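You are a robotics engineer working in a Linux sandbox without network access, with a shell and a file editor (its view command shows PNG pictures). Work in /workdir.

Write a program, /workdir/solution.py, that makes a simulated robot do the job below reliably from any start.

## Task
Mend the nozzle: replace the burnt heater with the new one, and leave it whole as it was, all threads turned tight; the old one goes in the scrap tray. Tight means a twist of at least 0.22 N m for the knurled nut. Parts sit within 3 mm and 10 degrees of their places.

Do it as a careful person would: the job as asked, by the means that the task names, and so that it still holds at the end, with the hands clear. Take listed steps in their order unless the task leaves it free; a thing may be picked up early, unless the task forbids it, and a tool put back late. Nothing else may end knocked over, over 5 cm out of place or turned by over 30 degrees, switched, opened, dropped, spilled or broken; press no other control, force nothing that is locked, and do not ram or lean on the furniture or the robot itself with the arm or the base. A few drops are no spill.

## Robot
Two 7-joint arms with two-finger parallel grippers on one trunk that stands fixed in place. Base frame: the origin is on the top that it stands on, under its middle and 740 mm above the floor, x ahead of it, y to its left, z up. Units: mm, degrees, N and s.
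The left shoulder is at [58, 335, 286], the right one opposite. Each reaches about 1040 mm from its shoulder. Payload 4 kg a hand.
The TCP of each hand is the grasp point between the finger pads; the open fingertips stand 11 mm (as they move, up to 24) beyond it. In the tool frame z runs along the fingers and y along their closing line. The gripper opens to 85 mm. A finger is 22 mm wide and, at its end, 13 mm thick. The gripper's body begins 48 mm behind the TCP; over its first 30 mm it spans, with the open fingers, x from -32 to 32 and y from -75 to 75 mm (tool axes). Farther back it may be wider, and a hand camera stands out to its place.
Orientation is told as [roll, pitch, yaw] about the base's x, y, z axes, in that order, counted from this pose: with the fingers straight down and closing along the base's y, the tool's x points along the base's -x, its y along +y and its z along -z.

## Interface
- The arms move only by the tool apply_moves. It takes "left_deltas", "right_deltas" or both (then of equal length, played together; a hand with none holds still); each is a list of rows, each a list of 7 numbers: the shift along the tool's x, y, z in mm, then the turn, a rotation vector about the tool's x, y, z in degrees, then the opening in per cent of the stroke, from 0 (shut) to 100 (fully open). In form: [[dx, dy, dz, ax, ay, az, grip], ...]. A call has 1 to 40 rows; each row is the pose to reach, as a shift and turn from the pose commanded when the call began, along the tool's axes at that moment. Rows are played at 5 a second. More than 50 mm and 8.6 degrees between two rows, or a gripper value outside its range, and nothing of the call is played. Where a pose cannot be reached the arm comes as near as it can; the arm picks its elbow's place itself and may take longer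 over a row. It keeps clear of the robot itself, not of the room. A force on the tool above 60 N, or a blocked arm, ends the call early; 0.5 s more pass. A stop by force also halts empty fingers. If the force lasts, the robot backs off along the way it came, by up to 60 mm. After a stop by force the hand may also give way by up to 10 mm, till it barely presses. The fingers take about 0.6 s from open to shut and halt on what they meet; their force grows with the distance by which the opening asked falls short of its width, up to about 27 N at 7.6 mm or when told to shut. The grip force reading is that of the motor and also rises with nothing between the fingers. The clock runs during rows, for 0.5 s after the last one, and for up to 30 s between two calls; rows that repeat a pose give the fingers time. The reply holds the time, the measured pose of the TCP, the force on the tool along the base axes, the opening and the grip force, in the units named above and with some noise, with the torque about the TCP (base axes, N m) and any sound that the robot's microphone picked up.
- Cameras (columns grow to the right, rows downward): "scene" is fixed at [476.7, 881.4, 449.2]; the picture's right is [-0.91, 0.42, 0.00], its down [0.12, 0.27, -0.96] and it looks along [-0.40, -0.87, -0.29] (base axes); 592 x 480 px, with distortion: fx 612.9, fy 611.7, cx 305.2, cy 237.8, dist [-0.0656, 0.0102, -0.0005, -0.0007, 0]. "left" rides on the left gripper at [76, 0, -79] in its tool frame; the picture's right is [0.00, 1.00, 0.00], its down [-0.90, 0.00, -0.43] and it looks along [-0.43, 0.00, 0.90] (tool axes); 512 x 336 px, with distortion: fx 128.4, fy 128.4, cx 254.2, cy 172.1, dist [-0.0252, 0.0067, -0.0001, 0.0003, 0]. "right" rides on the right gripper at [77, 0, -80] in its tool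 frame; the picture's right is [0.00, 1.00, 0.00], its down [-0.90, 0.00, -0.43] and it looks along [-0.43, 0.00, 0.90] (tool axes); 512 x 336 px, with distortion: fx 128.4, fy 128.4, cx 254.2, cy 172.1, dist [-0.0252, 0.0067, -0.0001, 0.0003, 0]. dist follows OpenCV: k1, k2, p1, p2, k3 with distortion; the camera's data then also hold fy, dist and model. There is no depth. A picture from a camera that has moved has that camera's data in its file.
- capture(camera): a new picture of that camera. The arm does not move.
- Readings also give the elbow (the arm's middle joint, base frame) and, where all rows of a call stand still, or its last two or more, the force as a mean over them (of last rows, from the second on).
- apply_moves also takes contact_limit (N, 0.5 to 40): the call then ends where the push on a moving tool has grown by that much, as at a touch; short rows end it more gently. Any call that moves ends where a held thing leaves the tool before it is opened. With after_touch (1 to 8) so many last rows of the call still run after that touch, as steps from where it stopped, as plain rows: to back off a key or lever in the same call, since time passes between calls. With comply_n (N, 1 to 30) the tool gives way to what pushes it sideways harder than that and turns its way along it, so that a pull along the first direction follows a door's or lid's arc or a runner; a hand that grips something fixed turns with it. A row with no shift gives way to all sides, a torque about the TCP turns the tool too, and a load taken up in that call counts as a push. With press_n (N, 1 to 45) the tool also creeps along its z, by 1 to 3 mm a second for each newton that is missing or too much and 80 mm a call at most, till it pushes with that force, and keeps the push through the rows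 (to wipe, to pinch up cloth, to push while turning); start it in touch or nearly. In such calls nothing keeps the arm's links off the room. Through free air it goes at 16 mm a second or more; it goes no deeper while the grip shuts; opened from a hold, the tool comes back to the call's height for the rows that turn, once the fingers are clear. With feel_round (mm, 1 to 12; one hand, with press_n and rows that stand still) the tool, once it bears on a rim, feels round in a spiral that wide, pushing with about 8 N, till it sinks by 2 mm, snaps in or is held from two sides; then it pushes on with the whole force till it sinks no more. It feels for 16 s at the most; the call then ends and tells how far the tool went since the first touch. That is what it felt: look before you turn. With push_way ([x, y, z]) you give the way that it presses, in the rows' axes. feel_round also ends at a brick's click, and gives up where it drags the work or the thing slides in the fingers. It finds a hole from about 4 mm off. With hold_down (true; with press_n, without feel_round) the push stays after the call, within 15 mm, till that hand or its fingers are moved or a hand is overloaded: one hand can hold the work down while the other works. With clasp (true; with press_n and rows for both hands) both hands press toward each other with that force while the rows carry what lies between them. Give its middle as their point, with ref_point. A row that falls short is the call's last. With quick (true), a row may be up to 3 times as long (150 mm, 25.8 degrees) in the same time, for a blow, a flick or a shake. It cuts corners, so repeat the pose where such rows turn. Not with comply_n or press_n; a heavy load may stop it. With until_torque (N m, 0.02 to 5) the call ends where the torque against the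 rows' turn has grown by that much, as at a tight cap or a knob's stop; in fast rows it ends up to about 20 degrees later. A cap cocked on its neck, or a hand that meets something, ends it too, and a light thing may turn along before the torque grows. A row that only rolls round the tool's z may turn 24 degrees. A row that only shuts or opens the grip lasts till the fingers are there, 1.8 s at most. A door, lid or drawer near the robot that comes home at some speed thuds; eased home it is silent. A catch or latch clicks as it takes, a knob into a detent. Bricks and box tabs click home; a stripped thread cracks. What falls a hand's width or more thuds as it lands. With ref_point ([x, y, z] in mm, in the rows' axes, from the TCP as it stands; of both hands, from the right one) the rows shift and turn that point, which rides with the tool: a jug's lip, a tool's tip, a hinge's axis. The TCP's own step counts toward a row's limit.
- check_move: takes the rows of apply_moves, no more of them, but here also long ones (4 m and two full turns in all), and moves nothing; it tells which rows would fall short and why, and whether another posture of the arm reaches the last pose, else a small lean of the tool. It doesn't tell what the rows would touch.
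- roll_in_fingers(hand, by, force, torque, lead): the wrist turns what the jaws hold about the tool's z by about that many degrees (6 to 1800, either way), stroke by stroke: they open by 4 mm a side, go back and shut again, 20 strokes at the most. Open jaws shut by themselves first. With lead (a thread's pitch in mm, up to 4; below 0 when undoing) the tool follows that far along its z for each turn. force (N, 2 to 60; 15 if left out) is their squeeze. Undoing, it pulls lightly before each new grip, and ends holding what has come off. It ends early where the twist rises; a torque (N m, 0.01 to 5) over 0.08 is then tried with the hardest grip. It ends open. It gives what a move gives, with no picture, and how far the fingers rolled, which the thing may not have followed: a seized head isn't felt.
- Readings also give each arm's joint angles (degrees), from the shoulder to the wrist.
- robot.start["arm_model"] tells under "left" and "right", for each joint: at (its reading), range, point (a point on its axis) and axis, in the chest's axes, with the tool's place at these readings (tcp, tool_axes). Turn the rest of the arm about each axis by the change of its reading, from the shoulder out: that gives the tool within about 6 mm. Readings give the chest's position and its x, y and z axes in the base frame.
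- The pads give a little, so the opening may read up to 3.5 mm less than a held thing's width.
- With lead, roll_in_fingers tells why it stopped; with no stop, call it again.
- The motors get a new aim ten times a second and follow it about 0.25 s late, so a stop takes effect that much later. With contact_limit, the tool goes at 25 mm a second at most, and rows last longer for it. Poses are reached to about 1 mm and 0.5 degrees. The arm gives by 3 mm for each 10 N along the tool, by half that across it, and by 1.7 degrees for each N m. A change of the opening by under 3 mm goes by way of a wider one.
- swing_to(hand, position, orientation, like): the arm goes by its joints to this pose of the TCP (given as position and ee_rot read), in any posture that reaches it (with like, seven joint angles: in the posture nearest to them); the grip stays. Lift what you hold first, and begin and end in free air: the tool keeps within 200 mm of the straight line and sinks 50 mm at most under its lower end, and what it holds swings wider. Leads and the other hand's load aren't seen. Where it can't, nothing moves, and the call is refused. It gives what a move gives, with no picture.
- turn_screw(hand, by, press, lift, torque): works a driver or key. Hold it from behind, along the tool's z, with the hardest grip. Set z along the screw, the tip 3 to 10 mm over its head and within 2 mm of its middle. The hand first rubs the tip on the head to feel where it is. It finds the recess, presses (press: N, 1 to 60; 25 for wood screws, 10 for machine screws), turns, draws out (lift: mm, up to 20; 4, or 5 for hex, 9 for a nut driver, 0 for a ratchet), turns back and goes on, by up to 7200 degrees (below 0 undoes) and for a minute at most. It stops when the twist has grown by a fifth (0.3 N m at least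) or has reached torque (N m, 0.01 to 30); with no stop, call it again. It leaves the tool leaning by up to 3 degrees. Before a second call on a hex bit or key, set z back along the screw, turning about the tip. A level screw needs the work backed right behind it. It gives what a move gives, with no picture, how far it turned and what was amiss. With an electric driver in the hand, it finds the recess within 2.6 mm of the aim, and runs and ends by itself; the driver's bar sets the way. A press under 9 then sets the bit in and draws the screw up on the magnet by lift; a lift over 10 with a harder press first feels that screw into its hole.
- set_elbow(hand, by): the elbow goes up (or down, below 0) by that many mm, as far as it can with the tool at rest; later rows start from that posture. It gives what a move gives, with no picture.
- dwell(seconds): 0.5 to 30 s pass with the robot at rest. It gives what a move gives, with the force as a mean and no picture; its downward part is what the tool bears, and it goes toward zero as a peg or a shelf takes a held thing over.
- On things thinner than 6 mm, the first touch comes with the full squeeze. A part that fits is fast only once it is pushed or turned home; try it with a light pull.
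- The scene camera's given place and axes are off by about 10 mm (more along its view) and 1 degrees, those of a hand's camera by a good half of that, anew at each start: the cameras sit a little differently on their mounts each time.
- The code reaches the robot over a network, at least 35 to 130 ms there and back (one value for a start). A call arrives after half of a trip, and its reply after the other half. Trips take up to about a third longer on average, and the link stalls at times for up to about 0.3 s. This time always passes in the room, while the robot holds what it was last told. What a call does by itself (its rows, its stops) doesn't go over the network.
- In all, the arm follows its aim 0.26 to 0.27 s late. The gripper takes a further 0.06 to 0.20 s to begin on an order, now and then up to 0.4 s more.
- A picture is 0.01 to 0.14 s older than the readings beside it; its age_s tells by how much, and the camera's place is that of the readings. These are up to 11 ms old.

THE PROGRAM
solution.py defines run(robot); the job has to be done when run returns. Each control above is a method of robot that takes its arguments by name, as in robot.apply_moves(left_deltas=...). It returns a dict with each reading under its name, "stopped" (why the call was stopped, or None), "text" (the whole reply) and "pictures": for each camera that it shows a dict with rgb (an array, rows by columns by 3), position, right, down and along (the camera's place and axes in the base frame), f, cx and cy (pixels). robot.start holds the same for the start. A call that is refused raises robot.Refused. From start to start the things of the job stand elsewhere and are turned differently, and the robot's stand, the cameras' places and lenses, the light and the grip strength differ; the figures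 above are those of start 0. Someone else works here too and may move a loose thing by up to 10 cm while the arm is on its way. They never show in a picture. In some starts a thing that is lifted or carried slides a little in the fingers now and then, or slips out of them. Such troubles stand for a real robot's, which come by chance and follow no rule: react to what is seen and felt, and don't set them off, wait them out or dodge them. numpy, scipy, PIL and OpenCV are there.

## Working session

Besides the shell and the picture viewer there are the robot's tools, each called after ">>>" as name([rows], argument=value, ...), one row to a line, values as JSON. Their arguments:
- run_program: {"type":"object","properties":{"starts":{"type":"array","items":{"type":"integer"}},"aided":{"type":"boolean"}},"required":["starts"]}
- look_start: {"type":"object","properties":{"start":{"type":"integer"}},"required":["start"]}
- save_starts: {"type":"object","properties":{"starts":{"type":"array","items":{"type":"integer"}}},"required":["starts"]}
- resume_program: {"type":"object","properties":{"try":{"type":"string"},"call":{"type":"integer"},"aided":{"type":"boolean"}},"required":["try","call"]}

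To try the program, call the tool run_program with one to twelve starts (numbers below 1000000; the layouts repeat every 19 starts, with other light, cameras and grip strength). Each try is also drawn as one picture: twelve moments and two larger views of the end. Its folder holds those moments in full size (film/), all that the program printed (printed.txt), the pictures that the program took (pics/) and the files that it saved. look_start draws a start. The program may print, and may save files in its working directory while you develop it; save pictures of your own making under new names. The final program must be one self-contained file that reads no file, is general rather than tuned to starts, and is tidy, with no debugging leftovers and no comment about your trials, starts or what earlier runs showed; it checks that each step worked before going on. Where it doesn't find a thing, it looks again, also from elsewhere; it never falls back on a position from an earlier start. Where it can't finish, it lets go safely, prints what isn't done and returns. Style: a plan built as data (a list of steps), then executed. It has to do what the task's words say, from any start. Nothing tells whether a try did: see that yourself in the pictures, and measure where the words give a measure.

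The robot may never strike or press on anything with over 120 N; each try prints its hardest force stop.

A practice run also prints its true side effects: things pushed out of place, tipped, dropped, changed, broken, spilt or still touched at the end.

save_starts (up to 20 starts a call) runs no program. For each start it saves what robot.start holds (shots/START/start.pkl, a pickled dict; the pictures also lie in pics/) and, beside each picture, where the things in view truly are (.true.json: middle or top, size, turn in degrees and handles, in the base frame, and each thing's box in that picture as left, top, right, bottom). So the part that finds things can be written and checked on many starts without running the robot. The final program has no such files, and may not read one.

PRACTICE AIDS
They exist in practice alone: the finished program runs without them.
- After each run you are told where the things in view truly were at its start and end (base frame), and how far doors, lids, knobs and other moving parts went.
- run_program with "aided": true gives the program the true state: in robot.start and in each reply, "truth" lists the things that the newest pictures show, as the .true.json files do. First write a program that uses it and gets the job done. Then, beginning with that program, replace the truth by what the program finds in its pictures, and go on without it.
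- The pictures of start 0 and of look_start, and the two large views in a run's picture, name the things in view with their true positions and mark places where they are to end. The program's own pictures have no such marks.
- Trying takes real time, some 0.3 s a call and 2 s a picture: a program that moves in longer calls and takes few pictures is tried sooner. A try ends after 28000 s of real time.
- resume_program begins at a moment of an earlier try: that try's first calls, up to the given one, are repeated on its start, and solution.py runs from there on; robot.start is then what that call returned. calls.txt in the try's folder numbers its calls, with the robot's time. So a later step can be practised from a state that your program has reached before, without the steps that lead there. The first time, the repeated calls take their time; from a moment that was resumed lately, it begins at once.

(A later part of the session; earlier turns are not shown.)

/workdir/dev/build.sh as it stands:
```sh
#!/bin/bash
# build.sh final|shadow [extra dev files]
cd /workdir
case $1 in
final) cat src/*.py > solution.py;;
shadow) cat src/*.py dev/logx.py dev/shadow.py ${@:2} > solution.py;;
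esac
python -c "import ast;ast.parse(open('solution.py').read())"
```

```bash
cd /workdir && cat src/g_job.py; cat dev/logx.py dev/shadow.py dev/lg.sh
```

```text
# ---------------------------------------------------------------- the steps of the job

SHIFTS = [at(yaw=a) @ at(r, yaw=-a) for r, step in ((1.2, 90), (2.2, 60), (3.4, 45)) for a in range(0, 360, step)]
TURNS = [at(yaw=sign * angle) for angle in np.arange(3.5, 22, 3.5) for sign in (1, -1)]
FIRM_TWIST = 0.33
SWING_HEIGHT = 400.0
SEARCH_ROUND = np.vstack([np.zeros((3, 3)), place_of(at(yaw=np.arange(7) * 360 * 3 / 7) @ at(220))])


class Job:
    """The steps that the plan names. Each one checks its result, raises Trouble if it is bad, and can be run again."""

    def __init__(self, robot):
        readings = dict(robot.start)
        self.arms = [Arm(robot, name, readings) for name in ('left', 'right')]
        self.bench = Bench(self.arms)
        self.eyes = Eyes(robot, self.bench)
        self.nut = self.bench.things['nut']
        self.undone = 0.0

    # ---- getting about

    def travel(self, arm, goal, opening=STROKE):
        """Move one arm on a clear path, after sending the other one to its rest."""
        for other in self.arms:
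            if other is not arm:
                self.rest(other)
        why = arm.travel(goal, self.bench.obstacles(arm) + [LOOSE_THINGS], opening)
        if why and (why == NO_ROUTE or not arm.part):
            self.bench.barred.append((arm, goal))
        if why:
            raise Trouble(f'the {arm.name} arm did not get there: {why}')

    def rest(self, arm):
        goal = arm.rest_pose()
        if norm(place_of(arm.aim - goal)) > 10 and arm.travel(goal, self.bench.obstacles(arm) + [LOOSE_THINGS], STROKE):
            arm.go(raised(arm.aim, max(0, SWING_HEIGHT - arm.aim[2, 3])), 15)
            if arm.pose[2, 3] < SWING_HEIGHT - 50 or not arm.swing(goal):
                raise Trouble(f'the {arm.name} arm cannot get out of the way')

    def recover(self):
        """Note a part that has slipped out, and bring the hands up to where they can move freely."""
        for arm in self.arms:
            slipped = arm.part and not arm.grips(arm.part)
            if slipped:
                part, arm.part = arm.part, None
                part.pose, part.lost, part.tumbled = arm.pose @ arm.hold, True, True
            if not arm.part and not arm.opening:
                arm.set_opening(max(arm.width, 52) + 20)
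            lowest = place_of(arm.pose @ (arm.hold if arm.part else at(z=24)))
            clear = POST_TOP + 12 if self.bench.by_post(lowest, 30) else 70
            if lowest[2] < clear:
                arm.go(raised(arm.aim, clear - lowest[2]), 10)
            if slipped:
                self.eyes.look_afresh(arm.name)

    def withdraw(self):
        self.recover()
        for arm in self.arms:
            if arm.part:
                self.put(self.bench.move_from_hand(arm, 'bench'))
        for arm in self.arms:
            self.rest(arm)

    # ---- finding things

    def look_round(self):
        """Raise both hands and swing them to their rests, taking pictures of the bench on the way."""
        for rank, arm in enumerate(sorted(self.arms, key=lambda arm: -arm.side * arm.pose[1, 3])):
            arm.go(raised(arm.aim, max(0, SWING_HEIGHT - arm.aim[2, 3])))
            lookouts = [tool_pose(330, arm.side * 100, 400, 180 - arm.side * 10),
                        tool_pose(330, arm.side * 450, 400, 180 + arm.side * 10), arm.rest_pose()]
            for lookout in lookouts[1 - rank:]:
                arrived = arm.swing(lookout)
                self.eyes.look(arm.name)
            if not arrived:
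                raise Trouble(f'the {arm.name} arm cannot get out of the way')
        self.eyes.look('scene')

    def look_at(self, target, distance, arms=None):
        """Take a picture of a point from a side from which it has not been seen yet."""
        arms = arms or [arm for arm in self.arms if arm.part] or self.arms
        for attempt in range(3, -1, -1):
            move = self.bench.lookout(target, distance, [place_of(view.frame) for view in self.eyes.views], arms)
            try:
                self.travel(move.arm, move.goal, move.arm.clear_width)
                return self.eyes.look(move.arm.name)
            except Trouble as trouble:
                if NO_ROUTE not in str(trouble) or not attempt:
                    raise

    def seek(self, name):
        """Find a thing in the pictures at hand, or else in new ones from more and more places."""
        thing = self.bench.things[name]
        centre = around = self.bench.centre if thing.pose is None else place_of(thing.pose) * (1, 1, 0)
        for offset in SEARCH_ROUND:
            glimpse = self.eyes.locate(thing, around)
            if not thing.lost:
                return
            around, distance = (centre + offset, 260) if glimpse is None else (glimpse, 100)
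            self.look_at(around, distance)
        raise Trouble(f'the {name} is nowhere to be seen')

    def survey_nozzle(self):
        """Look down on the nozzle and all round it, with the arm that stands farther from it."""
        self.bench.worker = max(self.arms, key=lambda arm: norm(arm.shoulder - self.bench.centre))
        for _ in range(2):
            self.look_at(self.bench.centre, 330, [self.bench.worker])

    def measure_nozzle(self):
        """Look closely at the nozzle from several sides, which also tells how the hand's camera is mounted."""
        self.bench.choose_worker()
        for _ in range(4):
            self.look_at(self.bench.centre + 115 * UP, 85, [self.bench.worker])
        self.eyes.measure_nozzle(self.bench.worker.name)
        for name in ('nut', 'ring', 'guard', 'burnt heater'):
            part = self.bench.things[name]
            part.pose, part.lost = self.bench.seat(part), False
        self.bench.choose_worker()

    def confirm(self, thing):
        """Make sure from the newest picture that a thing is where it is thought to be."""
        if not self.eyes.confirm(thing):
            thing.lost = True
            raise Trouble(f'the {thing.name} is not where it was')

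    # ---- moving parts

    def bring(self, name, place):
        """Bring a part to the post, the bench or the tray, by way of the bench if need be."""
        bench, part = self.bench, self.bench.things[name]
        for _ in range(8):
            for thing in (bench.tray, part):
                if thing.lost:
                    self.seek(thing.name)
            if part.place == 'tray' and not bench.in_tray(part, part.pose):
                part.place = 'bench'
            if part.place == place and (place != 'post' or self.sits_home(part)):
                return
            holder = next((arm for arm in self.arms if arm.part is part), None)
            move = bench.move_from_hand(holder, place) if holder else bench.next_move(part, place)
            if not holder:
                self.pick(part, move)
            self.put(move)
        raise Trouble(f'the {name} does not get to the {place}')

    def pick(self, part, move):
        arm, up, planned = move.arm, hover_height(part.pose, part.place), part.pose @ move.grip
        self.travel(arm, raised(planned, up), part.clear_opening)
        if part.place != 'post':
            self.eyes.look_afresh(arm.name)
            self.confirm(part)
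        tool = part.pose @ move.grip
        if norm(place_of(tool - planned)) > 7 or norm(step_between(planned, tool)[3:]) > 10:
            raise Trouble(f'the {part.name} has shifted')
        way_down = at(z=np.r_[np.arange(up, 0, -5), 0]) @ tool
        blocked = arm.play(way_down[[0, 0]]) or arm.play(way_down, contact_limit=8) or norm(place_of(arm.pose - tool)) > 6
        if not blocked:
            arm.set_opening(0)
        if blocked or not arm.grips(part):
            arm.let_go(part.clear_opening, raised(tool, up))
            self.bench.barred += [(arm, tool)] * bool(blocked)
            part.lost = True
            self.eyes.look_afresh(arm.name)
            raise Trouble(f'the fingers missed the {part.name}')
        self.lift(arm, part)

    def lift(self, arm, part):
        """Raise a part that the fingers have shut on."""
        tool = at(*place_of(arm.pose - arm.aim)) @ arm.aim
        arm.part, arm.hold = part, np.linalg.inv(tool) @ part.pose
        arm.hold[1, 3] = 0
        up, part.place = hover_height(part.pose, part.place), 'hand'
        why = arm.go(raised(arm.aim, up), 10)
        if why or not arm.grips(part):
            raise Trouble(f'the {part.name} did not come up: {why}')

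    def put(self, move):
        arm, part, goal = move.arm, move.arm.part, move.goal
        up, righted = hover_height(goal, move.place), part.fallen
        self.travel(arm, raised(goal, up) @ np.linalg.inv(arm.hold))
        self.eyes.check_hold(arm)
        if move.place == 'tray':
            self.confirm(self.bench.tray)
        arm.go(raised(goal, up) @ np.linalg.inv(arm.hold))
        if move.place == 'post':
            self.thread_on(arm, goal)
        elif abs(self.lower(arm, goal)) > 12:
            self.bench.bumps.append(drum(goal, part.radius, 0, 40))
            raise Trouble(f'the {part.name} did not come to rest at the height of the {move.place}')
        part.pose, part.place, part.lost = goal, move.place, righted
        arm.let_go(part.clear_opening, raised(arm.aim, up))
        if move.place != 'post':
            self.eyes.look_afresh(arm.name)
            for thing in [part] * (not righted) + [self.bench.tray] * (move.place == 'tray'):
                self.confirm(thing)

    def lower(self, arm, goal):
        """Lower the held part till it touches. Returns how far above the goal its foot then is."""
        above = arm.touch_down(goal @ np.linalg.inv(arm.hold))
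        if not arm.grips(arm.part):
            raise Trouble(f'the {arm.part.name} slipped out of the fingers')
        return above

    def sits_home(self, part):
        """Feel with the fingertips whether a part is all the way down the post, and see whether its plug is in the fork."""
        arm, opening = self.bench.worker, 2 * part.radius - 4
        (seat, scores), = self.bench.goals(part, 'post')
        yaw = YAWS[np.argmax(scores.max((0, 1)) - np.abs(wrap(YAWS - yaw_of(arm.aim))) / 4)]
        on_rim = tool_pose(*place_of(raised(seat, part.height + fingertip(opening))), yaw)
        over_post = raised(on_rim, POST_TOP + 16 - part.seat - part.height)
        self.travel(arm, over_post, opening)
        above = arm.touch_down(on_rim)
        arm.let_go(part.clear_opening, over_post)
        self.eyes.look_afresh(arm.name)
        if above < -10:
            part.lost = True
            raise Trouble(f'the {part.name} is not on the post')
        part.pose = raised(seat, max(above, 0))
        seen = self.eyes.with_plug(part, part.pose) if part.key == 'plug' else None
        part.pose = part.pose if seen is None else seen
        return above < 3.5 and abs(wrap(yaw_of(part.pose) - yaw_of(seat))) < 15

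    def thread_on(self, arm, seat):
        """Lower the held part over the post, feeling for the way where it catches."""
        part, shifts, turns, goal, looked_at = arm.part, list(SHIFTS), list(TURNS), seat, np.inf
        while (above := self.lower(arm, goal)) > 3.0:
            on_key = part.key and 6 < above < 24
            if abs(above - looked_at) > 3:
                looked_at = above
                arm.go(raised(arm.aim, 3))
                self.eyes.check_hold(arm)
            elif not (turns if on_key else shifts):
                raise Trouble(f'the {part.name} does not go down the post')
            elif on_key and part.key == 'slot':
                self.feel_for_slot(arm, seat)
                turns = turns[4:]
            else:
                goal = seat @ (turns if on_key else shifts).pop(0)
                arm.go(raised(arm.aim, 2.5))
            tool = goal @ np.linalg.inv(arm.hold)
            arm.go(raised(tool, arm.aim[2, 3] - tool[2, 3]))

    def feel_for_slot(self, arm, seat):
        """Turn the guard, pressing it lightly on the plug, till its slot drops over that."""
        first, last = self.stroke_yaws()
        tools = lambda yaws: at(*place_of(seat)[:2], height, yaws) @ arm.part.grip(0)
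        height = arm.pose[2, 3] - arm.part.grip(0)[2, 3]
        for _ in range(int(400 / (last - first)) + 2):
            now = last - (last + 20 - yaw_of(arm.aim)) % 360 + 20
            if arm.play(raised(tools(np.r_[now, now, np.arange(now, last, 5.0)]), -3), until_torque=0.3):
                arm.hold = np.linalg.inv(arm.pose @ at(yaw=6)) @ at(*place_of(arm.pose @ arm.hold), yaw_of(seat))
                return
            self.regrip(arm, arm.part, tools, first)
        raise Trouble('the slot of the guard does not find the plug')

    def regrip(self, arm, part, tools, yaw):
        """Open the fingers, turn the wrist to a yaw and shut them on a part; tools gives the poses for yaws."""
        now = self.bench.work_yaws.mean() + wrap(yaw_of(arm.aim) - self.bench.work_yaws.mean())
        way = tools(np.linspace(now, yaw, int(abs(now - yaw) / 20) + 2))
        poses = np.concatenate([way[:1], way[:1], way, way[-1:].repeat(4, 0)])
        why = arm.play(poses, [2 * part.radius + 13] * (len(poses) - 3) + [0] * 3)
        if why or not arm.grips(part):
            raise Trouble(f'the fingers missed the {part.name}: {why}')

    # ---- the nut

    def stroke_yaws(self):
        """The tool's yaws at the two ends of a stroke on the post; undoing goes from the first to the second."""
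        yaws = self.bench.work_yaws
        half = min(90, (yaws[-1] - yaws[0]) / 2 - 5)
        return yaws.mean() - half, yaws.mean() + half

    def on_nut(self, yaws, further=0.0):
        """Tool poses that hold the nut where it is on its thread, or when it is undone further."""
        rise = PITCH * (np.clip(self.undone, 0, THREAD_TURN) + further) / 360
        return at(*self.bench.centre[:2], NUT_HOME + rise, yaws) @ self.nut.grip(0)

    def reach_nut(self, yaw):
        arm, tool = self.bench.worker, self.on_nut(yaw)
        self.travel(arm, raised(tool, 45), self.nut.clear_opening)
        if arm.go(tool, 5, contact_limit=8):
            raise Trouble('the fingers do not get down to the nut')

    def stroke(self, start, turns, **options):
        """Take the nut at a yaw and turn it through the rows of turns. Returns why that ended early, or None."""
        arm = self.bench.worker
        self.regrip(arm, self.nut, self.on_nut, start)
        why = arm.play(self.on_nut(start + turns, turns), **options)
        self.undone += turns[-1] / 2 + wrap(yaw_of(arm.pose) - start - turns[-1] / 2)
        return why

    def unscrew(self):
        """Undo the nut stroke by stroke till it yields to a light pull, and set it aside."""
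        arm, nut = self.bench.worker, self.nut
        first, last = self.stroke_yaws()
        if nut.lost:
            self.seek('nut')
        if nut.place == 'post':
            self.reach_nut(first)
        while nut.place == 'post':
            why = self.stroke(first, np.linspace(0, last - first, int((last - first) / 18) + 2)[1:])
            if why or self.undone > THREAD_TURN + 1500:
                raise Trouble('the nut does not come off')
            if self.undone > THREAD_TURN - 100 and not arm.go(raised(arm.aim, 8), 2, contact_limit=5):
                nut.pose = at(*self.bench.centre[:2], arm.pose[2, 3] - nut.grip(0)[2, 3])
                self.lift(arm, nut)
        self.undone = THREAD_TURN
        self.bring('nut', 'bench')

    def screw_on(self):
        """Run the nut down stroke by stroke, slowly towards the end, till a second pull finds it tight."""
        arm, nut = self.bench.worker, self.nut
        first, last = self.stroke_yaws()
        if self.undone >= THREAD_TURN:
            self.bring('nut', 'post')
        self.reach_nut(last)
        tight = False
        while self.undone > -720:
            fast = np.arange(15, min(last - first, self.undone - 100) + 1, 15.0)
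            turns = np.r_[fast, np.arange(15 * len(fast), last - first, 1.2 if tight else 2.5)[1:]]
            before, was_tight = self.undone, tight
            tight = self.stroke(last, -turns, until_torque=FIRM_TWIST)
            if tight and was_tight and before - self.undone < 20:
                arm.let_go(nut.clear_opening, raised(arm.aim, 45))
                if self.undone < 400:
                    return
                self.unscrew()
                raise Trouble('the nut jammed on its thread')
        self.undone = THREAD_TURN
        raise Trouble('the nut does not get tight')


PLAN = [
    ('look round the bench', Job.look_round),
    ('find the nozzle', Job.seek, 'nozzle'),
    ('look at it from above', Job.survey_nozzle),
    ('find the leaflet', Job.seek, 'leaflet'),
    ('measure the nozzle', Job.measure_nozzle),
    ('find the scrap tray', Job.seek, 'scrap tray'),
    ('find the new heater', Job.seek, 'new heater'),
    ('unscrew the nut and set it aside', Job.unscrew),
    ('set the clamp ring aside', Job.bring, 'ring', 'bench'),
    ('set the heat guard aside', Job.bring, 'guard', 'bench'),
    ('put the burnt heater in the scrap tray', Job.bring, 'burnt heater', 'tray'),
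    ('fit the new heater', Job.bring, 'new heater', 'post'),
    ('refit the heat guard', Job.bring, 'guard', 'post'),
    ('refit the clamp ring', Job.bring, 'ring', 'post'),
    ('screw the nut on tight', Job.screw_on),
    ('take the hands away', Job.withdraw),
]


def attempt(job, step, arguments, tries):
    """Run a step, recovering and running it again after trouble. Returns whether it worked."""
    for count in range(tries):
        try:
            if count:
                job.recover()
            step(job, *arguments)
            return True
        except Exception as trouble:
            print(f'Trouble: {trouble}.')
    return False


def run(robot):
    job = Job(robot)
    for index, (title, step, *arguments) in enumerate(PLAN):
        print(f'Step {index + 1}: {title}.')
        if not attempt(job, step, arguments, 7):
            attempt(job, Job.withdraw, (), 2)
            print('Not done: ' + '; '.join(title for title, *_ in PLAN[index:]) + '.')
            return
    print('The nozzle is mended.')


# ================= dev only
import builtins, pickle, time
_log = open('log.txt', 'w')
def log(*a): builtins.print(*a, file=_log, flush=True)
class Spy:
    """wraps the robot: logs calls, saves pictures with the truth"""
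    def __init__(s, robot):
        s.r = robot; s.start = robot.start; s.Refused = robot.Refused; s.n = 0; s.t0 = time.time(); s.last = dict(robot.start); s.calls = 0; s.truth = {}
        s.note(robot.start)
        pickle.dump(robot.start, open('start.pkl', 'wb'))
    def note(s, r):
        for t in r.get('truth', []):
            if 'centre' in t or t['name']=='scrap tray':
                o = s.truth.get(t['name']); s.truth[t['name']] = t
    def __getattr__(s, name):
        def f(**kw):
            t = time.time()
            if 'onstate' in s.__dict__: s.onstate()
            try: r = getattr(s.r, name)(**kw)
            except s.Refused as e:
                s.calls += 1
                log('   #%d REFUSED' % s.calls, name, str(e)[:300]); raise
            s.calls += 1; s.note(r)
            if name == 'capture':
                pickle.dump(dict(r, readings={k: v for k, v in s.last.items() if k not in ('pictures', 'text', 'truth', 'arm_model')}, known=dict(s.truth), tag=getattr(s, 'tag', None) if 'tag' in s.__dict__ else None), open('snap%03d_%s.pkl' % (s.n, kw['camera']), 'wb'))
                log('   #%d snap%03d_%s' % (s.calls, s.n, kw['camera'])); s.n += 1
            elif name == 'check_move':
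                if 'fall short' in r['text']: log('   #%d check' % s.calls, r['text'][r['text'].find('('):][:70])
            else:
                s.last.update(r)
                h = kw.get('hand') or [k[:-7] for k in kw if k.endswith('_deltas')][0]
                ex = {k: v for k, v in r.items() if not k.startswith(('left', 'right', 'chest')) and k not in ('text', 'truth', 'pictures', 'stopped', 'time_s') and not k.startswith('stopped')}
                log(('   #%d %s %s t%.0f/%.0f p%s r%s F%s T%.2f w%.1f q%s %s %s' % (s.calls, name[:5], h[0], r['time_s'], time.time() - s.t0, r[h + '_position'], r[h + '_ee_rot'], r.get(h + '_mean force', r[h + '_wrist_force']), r[h + '_wrist_torque'][2], r[h + '_grip_width'], [round(q) for q in r[h + '_joint angles']], (r['stopped'] or '').replace('stopped in row', 'STOP').replace('; the commanded pose is now the measured one', '').replace(' (left hand)', '').replace(' (right hand)', '').replace('the force on the tool changed by as much as was asked; the commanded pose now lies on the row\'s line, as far along as the tool got', 'touch'), ex or '')).replace(',', ''))
            return r
        return f


TN={'nut':'knurled nut','ring':'clamp ring','guard':'heat guard','burnt heater':'burnt heater','new heater':'heater','scrap tray':'scrap tray','leaflet':'leaflet','nozzle':'knurled nut'}
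SPY=None
np.set_printoptions(suppress=True,precision=1,linewidth=200)
def true_pose(t,th):
    if th.name=='scrap tray': return at(*t.get('top',t.get('centre'))[:2],0,t['yaw'])
    if th.name=='leaflet': return at(*t['centre'][:2],0,t['yaw'])@at(0,-96.5,0)
    if th.name=='nozzle': return at(*t['centre'][:2],0,t['yaw']-90)
    return at(*t['centre'],t['yaw']-90)@at(-11.5*(th.key=='plug'),0,-th.height/2)
def err(th,pose):
    t=SPY.truth.get(TN[th.name])
    if pose is None or t is None: return f'{th.name} pose={None if pose is None else np.r_[place_of(pose),yaw_of(pose)]} truth={t}'
    if 20<t.get('tilt',0) or pose[2,2]<0.8: return f'{th.name} FALLEN mid={th.middle(pose)} axis={pose[:3,2].round(2).tolist()} truth={t}'
    P=true_pose(t,th); return f'{th.name} at {place_of(pose)} err {place_of(pose-P)} yaw {wrap(yaw_of(pose)-yaw_of(P)):.1f} tilt {np.degrees(np.arccos(min(pose[2,2],1))):.1f}/{t.get("tilt")}'
def hook(cls,name,after=None,before=None):
    f=getattr(cls,name)
    def g(s,*a,**k):
        b=before(s,*a) if before else None; t=time.time(); r=f(s,*a,**k)
        if after: log(name,after(s,r,b,*a),'%.1fs'%(time.time()-t))
        return r
    setattr(cls,name,g)
_rating=rating; RAT=[]
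def rating(*a):
    r=_rating(*a); RAT.append(round(float(r),2)); return r
def rats():
    r=list(RAT); RAT.clear(); return r
def tag(s,cam):
    B=s.bench; SPY.tag=dict(things={n:(p.place,p.pose,p.lost,getattr(p,'tumbled',0)) for n,p in B.things.items()},mounts=dict(s.mounts),hold={a.name:(a.part.name,a.hold) for a in B.arms if a.part},fresh=not s.views,why=[f.function for f in inspect.stack()[2:6]])
import inspect,sys,traceback
hook(Eyes,'look',before=tag)
hook(Eyes,'locate',lambda s,r,b,th,*a:f'{(th.name+' lost') if th.lost else err(th,th.pose)} {th.place} glimpse={r} {rats()}')
hook(Eyes,'confirm',lambda s,r,b,th:f'{r} {err(th,th.pose)} moved {place_of(th.pose-b)} {rats()}',lambda s,th:th.pose)
hook(Eyes,'measure_nozzle',lambda s,r,b,c:f"{err(s.bench.things['nozzle'],s.bench.post)}")
hook(Eyes,'calibrate',lambda s,r,b,c,*a:f"{c} mount {step_between(np.eye(4),s.mounts.get(c,np.eye(4)))} {rats()}")
hook(Eyes,'check_hold',lambda s,r,b,a:f'{err(a.part,a.pose@a.hold)} change {step_between(b,a.hold)} {rats()}',lambda s,a:a.hold.copy())
hook(Eyes,'with_plug',lambda s,r,b,p,*pose:'none' if r is None else err(p,r))
hook(Eyes,'holes_shown',lambda s,r,b,p,pose:f'{r:.3f} {pose[:3,2]}')
hook(Job,'sits_home',lambda s,r,b,p:f'{r} {err(p,p.pose)}')
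hook(Job,'lower',lambda s,r,b,a,g:f'{a.part.name} above {r:.1f}')
hook(Job,'stroke',lambda s,r,b,*a:f'undone {s.undone:.0f} {bool(r)}')
hook(Bench,'choose_worker',lambda s,r,b:f'{s.worker.name} {s.work_yaws[[0,-1]]}')
for n in('next_move','move_from_hand'): hook(Bench,n,lambda s,r,b,*a:f'{r.arm.name} {r.place} score {r.score:.0f} put {tool_numbers(r.goal@r.grip)}')
def print(*a):
    log('==',*a)
    if sys.exc_info()[0] not in (None,Trouble): log(traceback.format_exc())
    if not a[0].startswith('Step') and a[0] not in SAID: builtins.print(a[0][:110]); SAID.add(a[0])
SAID=set(); RESUME=None; STEP=[0]; STATES=open('states.pkl','wb')
def getstate(J):
    B=J.bench
    return dict(call=SPY.calls,step=STEP[0],things={n:(p.place,p.pose,p.lost,getattr(p,'tumbled',0)) for n,p in B.things.items()},mounts=J.eyes.mounts,worker=B.worker and B.worker.name,yaws=B.work_yaws,nut=J.undone,arms={a.name:(a.aim,a.opening,a.part and a.part.name,a.hold) for a in J.arms})
def setstate(J,S):
    B=J.bench
    for n,v in S['things'].items(): p=B.things[n]; p.place,p.pose,p.lost,p.tumbled=v
    J.eyes.mounts=S['mounts']; B.work_yaws=S['yaws']; J.undone=S['nut']
    for a in J.arms:
        if a.name==S['worker']: B.worker=a
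        if a.name in S['arms']: a.aim,a.opening,n,a.hold=S['arms'][a.name]; a.part=B.things.get(n)
def prelude(J): pass
_init=Job.__init__
def init(J,robot):
    _init(J,robot); SPY.onstate=lambda:(pickle.dump(getstate(J),STATES),STATES.flush())
    if RESUME: setstate(J,RESUME); SPY.calls=RESUME['call']; J.recover(); prelude(J)
Job.__init__=init
_attempt=attempt
def attempt(job,step,arguments,tries):
    k=[i for i,p in enumerate(PLAN) if p[1] is step and list(p[2:])==list(arguments)][0]; STEP[0]=k
    if RESUME and k<RESUME['step']: return True
    return _attempt(job,step,arguments,tries)
_run=run
def run(robot):
    global SPY
    if RESUME:
        for k,v in RESUME['start'].items(): robot.start.setdefault(k,v)
    SPY=Spy(robot)
    try: _run(SPY)
    except SystemExit: pass
    except Exception:
        log(traceback.format_exc()); builtins.print(traceback.format_exc()[-400:])
#!/bin/bash
# lg.sh run [width]: the log without plain moves
grep -vE '^   #[0-9]+ (apply|swing)[^S]*$' /workdir/runs/$1*/log.txt | sed -E "s/'name': '[a-z ]*', //; s/'size': [^]]*\], //; s/, 'foot_top_z[^}]*//; s/  +/ /g" | cut -c1-${2:-210}
```

```bash
cd /workdir && bash dev/build.sh shadow
```

```text
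(no output)
```

>>> run_program(starts=[27,31,33,35], aided=true)

```text
start 27: the program ran to its end; ended at 705 s after 331 calls; force stops 0; side effects: none; picture: runs/024_start27/film.png
truly, at the start (base frame, mm): heater middle [106.0, 26.0, 25.0], turned -134.0 degrees; heat guard middle [170.0, 250.0, 80.0], turned -90.0 degrees; clamp ring middle [170.0, 250.0, 115.0], turned -90.0 degrees; knurled nut middle [170.0, 250.0, 126.0], turned -90.0 degrees; burnt heater middle [158.0, 250.0, 75.0], turned -90.0 degrees; scrap tray top [150.0, 530.0, 4.0], turned -93.0 degrees; leaflet middle [494.0, 342.0, 133.0], turned -74.0 degrees; resin remover can middle [595.0, 630.0, 91.0], turned -78.0 degrees; scrap tray middle [150.0, 530.0, 15.0], turned -93.0 degrees
truly, at the end (base frame, mm): heat guard middle [169.0, 250.0, 80.0], turned -80.0 degrees; clamp ring middle [170.0, 251.0, 114.0], turned -165.0 degrees; knurled nut middle [170.0, 250.0, 126.0], turned -81.0 degrees; burnt heater middle [139.0, 530.0, 29.0], turned -87.0 degrees; scrap tray top [150.0, 530.0, 4.0], turned -93.0 degrees
Trouble: the right arm did not get there: there is no clear way.
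Trouble: row 1 steps farther than a row can; nothing moved.
Trouble: the fingers missed the new heater.
Trouble: the fingers missed the ring.
The nozzle is mended.

start 31: the program ran to its end; ended at 1369 s after 361 calls; force stops 0; side effects: none; picture: runs/024_start31/film.png
truly, at the start (base frame, mm): heater middle [202.0, 128.0, 25.0], turned 153.0 degrees; heat guard middle [80.0, 150.0, 80.0], turned 90.0 degrees; clamp ring middle [80.0, 150.0, 115.0], turned 90.0 degrees; knurled nut middle [80.0, 150.0, 126.0], turned 90.0 degrees; burnt heater middle [92.0, 150.0, 75.0], turned 90.0 degrees; scrap tray top [100.0, -130.0, 4.0], turned 87.0 degrees
truly, at the end (base frame, mm): heater middle [92.0, 149.0, 75.0], turned 90.0 degrees; heat guard middle [80.0, 148.0, 80.0], turned 90.0 degrees; clamp ring middle [81.0, 150.0, 114.0], turned 92.0 degrees; knurled nut middle [80.0, 150.0, 126.0], turned -59.0 degrees; burnt heater middle [114.0, -133.0, 29.0], turned 91.0 degrees; scrap tray top [100.0, -130.0, 4.0], turned 87.0 degrees
Trouble: the right arm did not get there: there is no clear way.
Trouble: the leaflet is nowhere to be seen.
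The nozzle is mended.

start 33: the program ran to its end; ended at 520 s after 272 calls; force stops 0; side effects: none; picture: runs/024_start33/film.png
truly, at the start (base frame, mm): heater middle [135.0, -548.0, 25.0], turned -22.0 degrees; heat guard middle [170.0, -250.0, 80.0], turned -90.0 degrees; clamp ring middle [170.0, -250.0, 115.0], turned -90.0 degrees; knurled nut middle [170.0, -250.0, 126.0], turned -90.0 degrees; burnt heater middle [158.0, -250.0, 75.0], turned -90.0 degrees; scrap tray top [150.0, 30.0, 4.0], turned -93.0 degrees; leaflet middle [383.0, -387.0, 133.0], turned -87.0 degrees; resin remover can middle [595.0, 130.0, 91.0], turned -78.0 degrees
truly, at the end (base frame, mm): heater middle [165.0, -261.0, 75.0], turned -23.0 degrees; heat guard middle [112.0, -94.0, 30.0], turned -140.0 degrees; clamp ring middle [75.0, -154.0, 5.0], turned -90.0 degrees; knurled nut middle [169.0, -127.0, 8.0], turned -88.0 degrees; burnt heater middle [139.0, 30.0, 29.0], turned -90.0 degrees; scrap tray top [150.0, 30.0, 4.0], turned -93.0 degrees
Trouble: the fingers missed the new heater.
Trouble: the left arm did not get there: there is no clear way.
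Not done: refit the heat guard; refit the clamp ring; screw the nut on tight; take the hands away.

start 35: the program ran to its end; ended at 991 s after 295 calls; force stops 0; side effects: none; picture: runs/024_start35/film.png
truly, at the start (base frame, mm): heater middle [173.0, 166.0, 25.0], turned -7.0 degrees; heat guard middle [30.0, 100.0, 80.0], turned 90.0 degrees; clamp ring middle [30.0, 100.0, 115.0], turned 90.0 degrees; knurled nut middle [30.0, 100.0, 126.0], turned 90.0 degrees; burnt heater middle [42.0, 100.0, 75.0], turned 90.0 degrees; scrap tray top [50.0, -180.0, 4.0], turned 87.0 degrees
truly, at the end (base frame, mm): heater middle [42.0, 101.0, 75.0], turned 91.0 degrees; heat guard middle [30.0, 102.0, 80.0], turned 94.0 degrees; clamp ring middle [30.0, 100.0, 114.0], turned 106.0 degrees; knurled nut middle [30.0, 100.0, 126.0], turned 103.0 degrees; burnt heater middle [61.0, -178.0, 29.0], turned 104.0 degrees; scrap tray top [50.0, -180.0, 4.0], turned 87.0 degrees
Trouble: the right arm did not get there: there is no clear way.
Trouble: the leaflet is nowhere to be seen.
The nozzle is mended.
```

```bash
cd /workdir && bash dev/lg.sh 024_start27 230 | grep -v "^stroke" | head -190
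```

```text
== Step 1: look round the bench.
 #3 snap000_left
 #5 snap001_left
 #8 snap002_right
 #10 snap003_right
 #12 snap004_right
 #13 snap005_scene
== Step 2: find the nozzle.
locate nozzle at [174.6 255. 0. ] err [4.6 5. 0. ] yaw -179.7 tilt 0.0/0 post glimpse=None [0.41, 0.22, 0.15] 4.7s
== Step 3: look at it from above.
 #17 snap006_right
 #20 set_e r t64/75 p[109.6 200.1 318.6] r[0.1 -15.0 40.0] F[0.3 0.8 -0.6] T-0.04 w65.4 q[71 27 -33 75 28 75 114] 
 #21 snap007_right
== Step 4: find the leaflet.
locate leaflet at [402.5 307.9 0. ] err [ 1.2 -7.5 0. ] yaw -0.1 tilt 0.0/0 bench glimpse=None [0.33, 0.14, 0.13] 2.9s
== Step 5: measure the nozzle.
choose_worker right [120. 210.] 0.0s
 #24 snap008_right
 #27 snap009_right
 #31 snap010_right
 #34 snap011_right
calibrate right mount [ 6.8 2. 4.9 -0.8 0. 0.4] [0.67] 4.2s
measure_nozzle nozzle at [169.9 250. -0. ] err [-0.1 0. -0. ] yaw -0.1 tilt 0.0/0 4.5s
choose_worker right [120. 210.] 0.0s
== Step 6: find the scrap tray.
locate scrap tray at [150.8 531.1 -0. ] err [ 0.8 1.1 -0. ] yaw 0.6 tilt 0.0/0 bench glimpse=None [0.57, 0.06, 0.23] 4.5s
== Step 7: find the new heater.
with_plug new heater at [114.3 18.5 0. ] err [-0. 0.4 0. ] yaw -3.2 tilt 0.0/0 1.1s
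locate new heater at [114.3 18.5 0. ] err [-0. 0.4 0. ] yaw -3.2 tilt 0.0/0 bench glimpse=[114.3 18.5 24.4] [0.56, 0.18, 0.09] 13.5s
== Step 8: unscrew the nut and set it aside.
move_from_hand right bench score 130 put [ 277.9 249.9 24.7 -155. -0. ] 0.6s
 #78 snap012_right
check_hold nut at [277.8 250.5 70.3] err [-0.2 0.5 0.8] yaw 177.9 tilt 0.1/0 change [ 0. 0. 0. 0. 0. -0.] [0.49, 0.51] 2.0s
 #80 apply r t226/311 p[277.5 249.8 25.0] r[0.1 0.0 -155.1] F[-0.1 -0.9 0.2] T0.00 w36.8 q[58 61 -27 65 28 60 -61] STOP 19: touch 
lower nut above 0.3 6.5s
 #82 snap013_right
confirm True nut at [277.9 249.1 -0. ] err [ 0.9 -0.9 -0.5] yaw 178.0 tilt 0.0/0 moved [ 0. -0.8 0. ] [0.56] 0.1s
== Step 9: set the clamp ring aside.
next_move right bench score 24 put [169.8 130. 22.4 120. -0. ] 0.5s
 #91 snap014_right
check_hold ring at [169.2 130.6 69.9] err [ 0.2 -0.4 0.4] yaw -3.0 tilt 0.2/0 change [-0. 0. -0. 0. 0. -0.] [0.62, 0.61] 1.3s
 #93 apply r t248/344 p[169.8 130.3 22.5] r[0.0 -0.2 120.0] F[0.7 -0.9 0.8] T0.03 w50.9 q[71 44 -8 101 10 35 -145] STOP 20: touch 
lower ring above -0.1 7.2s
 #95 snap015_right
confirm True ring at [169.8 130.1 -0. ] err [-0.2 -0.9 -0.5] yaw -3.1 tilt 0.0/0 moved [0.1 0.1 0. ] [0.59] 0.1s
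== Step 10: set the heat guard aside.
next_move right bench score 24 put [265.8 153.9 59. 170. -0. ] 0.5s
 #104 snap016_right
check_hold guard at [265.1 153.6 69.2] err [ 0.1 -0.4 0.2] yaw -0.2 tilt 0.0/0 change [ 0. -0. 0. 0. 0. 0.] [0.41, 0.41] 1.2s
 #106 apply r t273/379 p[265.5 154.0 58.8] r[0.1 0.0 169.9] F[0.1 0.2 0.7] T0.03 w51.2 q[55 47 -20 88 19 49 -92] STOP 20: touch 
lower guard above -0.1 7.1s
 #108 snap017_right
confirm True guard at [265.4 153.1 -0. ] err [-0.6 -0.9 -0. ] yaw -0.1 tilt 0.0/0 moved [-0.3 -0.9 0. ] [0.35] 0.2s
== Step 11: put the burnt heater in the scrap tray.
next_move right tray score 7 put [154.9 524.1 58.6 -60. 45. ] 0.5s
 #111 set_e r t285/392 p[173.9 242.7 217.4] r[-0.1 45.0 -60.1] F[0.4 -0.3 -0.6] T0.04 w63.6 q[44 33 -23 102 -51 33 100] 
 #118 snap018_right
check_hold burnt heater at [152.3 531.1 74.3] err [-0.2 0.5 3.3] yaw -3.3 tilt 0.0/1 change [-0. 0. -0. -0. -0. -0.] [0.51, 0.44] 1.1s
confirm True scrap tray at [150.5 529.8 -0. ] err [ 0.5 -0.2 -0. ] yaw -0.0 tilt 0.0/0 moved [-0.3 -1.3 0. ] [0.47] 0.1s
 #120 apply r t307/419 p[155.3 523.1 61.5] r[0.0 44.9 -60.2] F[0.3 0.8 1.3] T0.02 w41.1 q[71 74 -8 39 -38 42 72] STOP 19: touch 
lower burnt heater above 2.8 5.6s
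 #122 snap019_right
confirm True burnt heater at [151.5 530.3 4. ] err [ 1. -0.3 -0. ] yaw -3.1 tilt 0.0/0 moved [ 0.7 -0.7 0. ] [0.51] 0.1s
confirm True scrap tray at [150.4 530.7 -0. ] err [ 0.4 0.7 -0. ] yaw -1.1 tilt 0.0/0 moved [-0.1 0.9 0. ] [0.49] 0.1s
== Step 12: fit the new heater.
next_move right post score 4 put [169.9 250. 109. -92.9 0. ] 0.0s
 #125 snap020_right
with_plug new heater at [114.6 18.1 0. ] err [0.4 0.1 0. ] yaw -0.5 tilt 0.0/0 0.2s
confirm True new heater at [114.6 18.1 0. ] err [0.4 0.1 0. ] yaw -0.5 tilt 0.0/0 moved [ 0.4 -0.4 0. ] [0.57] 0.4s
 #132 snap021_right
with_plug none 0.1s
check_hold new heater at [169.1 249.6 164.4] err [0.6 0.4 0.4] yaw -1.2 tilt 0.2/0 change [-0. -0. 0. -0. -0. 0.] [0.62, 0.6] 1.7s
lower new heater above 51.1 4.1s
 #136 snap022_right
with_plug new heater at [170. 250. 101.5] err [0.5 0.8 0.5] yaw -68.0 tilt 0.2/0 0.3s
check_hold new heater at [170. 250. 101.5] err [0.5 0.8 0.5] yaw -68.0 tilt 0.2/0 change [ 0. -0. 0. -0. -0. -66.7] [0.61, 0.59] 1.6s
lower new heater above 49.1 1.3s
lower new heater above 47.6 1.2s
 #143 snap023_right
with_plug none 0.1s
check_hold new heater at [170.2 250.1 100.6] err [-0.3 0.9 -0.4] yaw -67.4 tilt 0.3/0 change [-0. -0. 0. -0. -0. 0.] [0.62, 0.6] 1.2s
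lower new heater above 48.8 1.0s
lower new heater above 51.5 1.0s
 #150 snap024_right
with_plug none 0.2s
check_hold new heater at [170.5 249.3 104.7] err [ 0. -0.1 0.7] yaw -67.4 tilt 0.2/1 change [ 0. -0. -0. 0. -0. 0.] [0.64, 0.64] 1.5s
lower new heater above 50.3 2.7s
lower new heater above 51.4 1.9s
lower new heater above 48.4 2.3s
 #160 snap025_right
with_plug none 0.1s
check_hold new heater at [170.6 249.4 98.3] err [ 0.1 -0.4 0.3] yaw -67.5 tilt 0.3/2 change [ 0. -0. 0. -0. 0. -0.] [0.65, 0.64] 1.4s
lower new heater above 39.3 1.7s
 #164 snap026_right
with_plug new heater at [170.5 249.6 89.2] err [ 0. -0.2 0.2] yaw -64.1 tilt 0.2/2 0.2s
check_hold new heater at [170.5 249.6 89.2] err [ 0. -0.2 0.2] yaw -64.1 tilt 0.2/2 change [ 0. -0. 0. -0. -0. 3.4] [0.64, 0.62] 1.2s
 #166 apply r t360/493 p[170.7 249.9 118.8] r[-0.4 0.1 -89.5] F[-2.8 0.0 -1.0] T0.02 w40.7 q[91 49 25 70 -21 66 25] STOP 9: touch 
lower new heater above 9.6 3.2s
 #168 snap027_right
with_plug none 0.2s
check_hold new heater at [170.2 250.2 62.2] err [-0.3 0.4 0.2] yaw -64.1 tilt 0.4/1 change [ 0. -0. 0. -0. 0. 0.] [0.49, 0.48] 1.5s
 #170 apply r t363/498 p[170.6 249.8 118.4] r[-0.5 0.1 -89.7] F[-1.1 0.3 0.2] T-0.10 w40.7 q[91 49 25 70 -21 66 25] STOP 4: touch 
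lower new heater above 9.2 1.3s
 #173 apply r t366/502 p[170.4 249.7 118.7] r[-0.6 0.0 -88.5] F[-0.5 0.8 -0.6] T-0.02 w40.7 q[91 49 24 70 -20 66 26] STOP 4: touch 
lower new heater above 9.5 1.5s
 #176 apply r t370/507 p[169.7 249.6 109.5] r[-0.2 0.2 -95.4] F[-0.4 0.4 -0.6] T0.03 w40.7 q[92 49 25 71 -22 64 20] STOP 9: touch 
lower new heater above 0.3 2.3s
 #178 check (row 11: the arm would meet the other arm; short by 10.0 mm and 0.0 de
 #179 check (row 14: the arm would meet the other arm; short by 28.0 mm and 0.0 de
 #180 check (row 17: the arm would meet the other arm; short by 5.0 mm and 0.0 deg
 #181 check (row 17: the arm would meet the other arm; short by 5.0 mm and 7.0 deg
 #182 check (row 13: the arm would meet the other arm; short by 12.0 mm and 7.0 de
 #183 check (row 3: the arm would meet the other arm; short by 4.0 mm and 2.0 degr
 #184 check (row 8: the arm would meet the other arm; short by 20.0 mm and 5.0 deg
 #185 check (row 12: the arm would meet the other arm; short by 24.0 mm and 3.0 de
== Trouble: the right arm did not get there: there is no clear way.
 #188 REFUSED apply_moves row 1 steps farther than a row can; nothing moved
== Trouble: row 1 steps farther than a row can; nothing moved.
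Traceback (most recent call last):
 File "solution.py", line 1479, in attempt
 step(job, *arguments)
 ~~~~^^^^^^^^^^^^^^^^^
 File "solution.py", line 1257, in bring
 if part.place == place and (place != 'post' or self.sits_home(part)):
 ~~~~~~~~~~~~~~^^^^^^
 File "solution.py", line 1550, in g
 b=before(s,*a) if before else None; t=time.time(); r=f(s,*a,**k)
 ~^^^^^^^^^^
 File "solution.py", line 1332, in sits_home
 above = arm.touch_down(on_rim)
 File "solution.py", line 630, in touch_down
 self.play(at(z=heights) @ goal, contact_limit=5)
 ~~~~~~~~~^^^^^^^^^^^^^^^^^^^^^^^^^^^^^^^^^^^^^^^
 File "solution.py", line 597, in play
 reply = self.robot.apply_moves(**self.rows(batch, grips), **options)
 File "solution.py", line 1515, in f
 try: r = getattr(s.r, name)(**kw)
 ~~~~~~~~~~~~~~~~~~^^^^^^
Refused: row 1 steps farther than a row can; nothing moved

 #193 snap028_right
with_plug new heater at [169.9 250. 98.9] err [ 0.4 0.2 48.9] yaw -121.6 tilt 0.0/0 0.2s
sits_home False new heater at [169.9 250. 98.9] err [ 0.4 0.2 48.9] yaw -121.6 tilt 0.0/0 9.9s
next_move right post score 8 put [169.9 250. 109. -87.5 0. ] 0.0s
 #200 snap029_right
== Trouble: the fingers missed the new heater.
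with_plug new heater at [169.9 250. 50. ] err [0.4 0.2 0. ] yaw -0.5 tilt 0.0/0 0.4s
locate new heater lost post glimpse=[169.9 250. 74.4] [0.06, 0.29, 0.28, 0.45] 2.9s
 #203 snap030_right
with_plug new heater at [169.9 250. 50. ] err [0.4 0.2 0. ] yaw 3.7 tilt 0.0/0 0.3s
locate new heater lost post glimpse=[169.9 250. 74.4] [0.22, 0.26, 0.28, 0.51] 4.5s
 #206 snap031_right
with_plug new heater at [169.9 250. 50. ] err [0.4 0.2 0. ] yaw 3.7 tilt 0.0/0 0.5s
locate new heater at [169.9 250. 50. ] err [0.4 0.2 0. ] yaw 3.7 tilt 0.0/0 post glimpse=[169.9 250. 74.4] [0.22, 0.24, 0.27, 0.53] 6.7s
 #209 apply r t439/584 p[170.6 250.6 122.7] r[-0.1 0.2 119.8] F[-0.9 -1.1 0.7] T-0.01 w36.9 q[102 54 50 70 -41 73 -113] STOP 20: touch 
 #211 snap032_right
with_plug new heater at [169.9 250. 50. ] err [ 0.4 0.2 -0. ] yaw 1.6 tilt 0.0/0 0.2s
sits_home True new heater at [169.9 250. 50. ] err [ 0.4 0.2 -0. ] yaw 1.6 tilt 0.0/0 14.2s
== Step 13: refit the heat guard.
next_move right post score 25 put [ 169.9 250. 109. -180. -0. ] 0.1s
 #214 snap033_right
confirm True guard at [265.5 153.1 -0. ] err [-0.5 -0.9 -0. ] yaw -0.1 tilt 0.0/0 moved [0. 0. 0.] [0.38] 0.1s
 #221 snap034_right
check_hold guard at [168.6 250. 163.5] err [-0.4 -0. 1.5] yaw -9.2 tilt 0.1/1 change [ 0. 0. -0. 0. -0. 0.] [0.41, 0.38] 1.3s
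 #223 apply r t463/610 p[168.8 250.1 111.6] r[0.0 0.1 179.9] F[-0.2 0.4 0.8] T0.02 w51.1 q[97 51 36 71 -30 67 -60] STOP 28: touch 
lower guard above 1.7 7.4s
 #227 apply r t471/619 p[170.1 249.5 131.3] r[0.0 0.1 179.9] F[0.4 0.3 1.0] T0.02 w47.6 q[96 50 36 70 -28 69 -61] STOP 19: touch 
 #229 snap035_right
sits_home True guard at [169.9 250. 50. ] err [ 0.9 0. -0. ] yaw -10.1 tilt 0.0/0 8.9s
== Step 14: refit the clamp ring.
next_move right post score 24 put [169.9 250. 132.4 170. -0. ] 0.0s
 #232 snap036_right
confirm True ring at [169.7 130.3 -0. ] err [-0.3 -0.7 -0.5] yaw -3.1 tilt 0.0/0 moved [-0.1 0.2 0. ] [0.6] 0.1s
 #237 snap037_right
== Trouble: the fingers missed the ring.
locate ring lost bench glimpse=[ 87.1 117.1 3.9] [0.62, 0.41, 0.62] 1.8s
 #241 snap038_right
locate ring lost bench glimpse=[ 87.3 117.3 3.9] [0.65, 0.65, 0.3] 2.4s
 #244 snap039_right
locate ring at [ 87.4 117.2 0. ] err [ 0.4 -0.8 -0.5] yaw -6.1 tilt 0.0/0 bench glimpse=[ 87.4 117.2 3.9] [0.66, 0.66, 0.25] 3.7s
next_move right post score 24 put [ 169.9 250. 132.4 -180. -0. ] 0.1s
 #247 snap040_right
confirm True ring at [ 87.4 117. 0. ] err [ 0.4 -1. -0.5] yaw -6.1 tilt 0.0/0 moved [ 0.1 -0.2 0. ] [0.62] 0.1s
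 #254 snap041_right
check_hold ring at [170. 250.6 162.8] err [-0. -0.4 -0.7] yaw -5.4 tilt 0.2/0 change [-0. -0. -0. -0. -0. 0.] [0.64, 0.63] 1.2s
```

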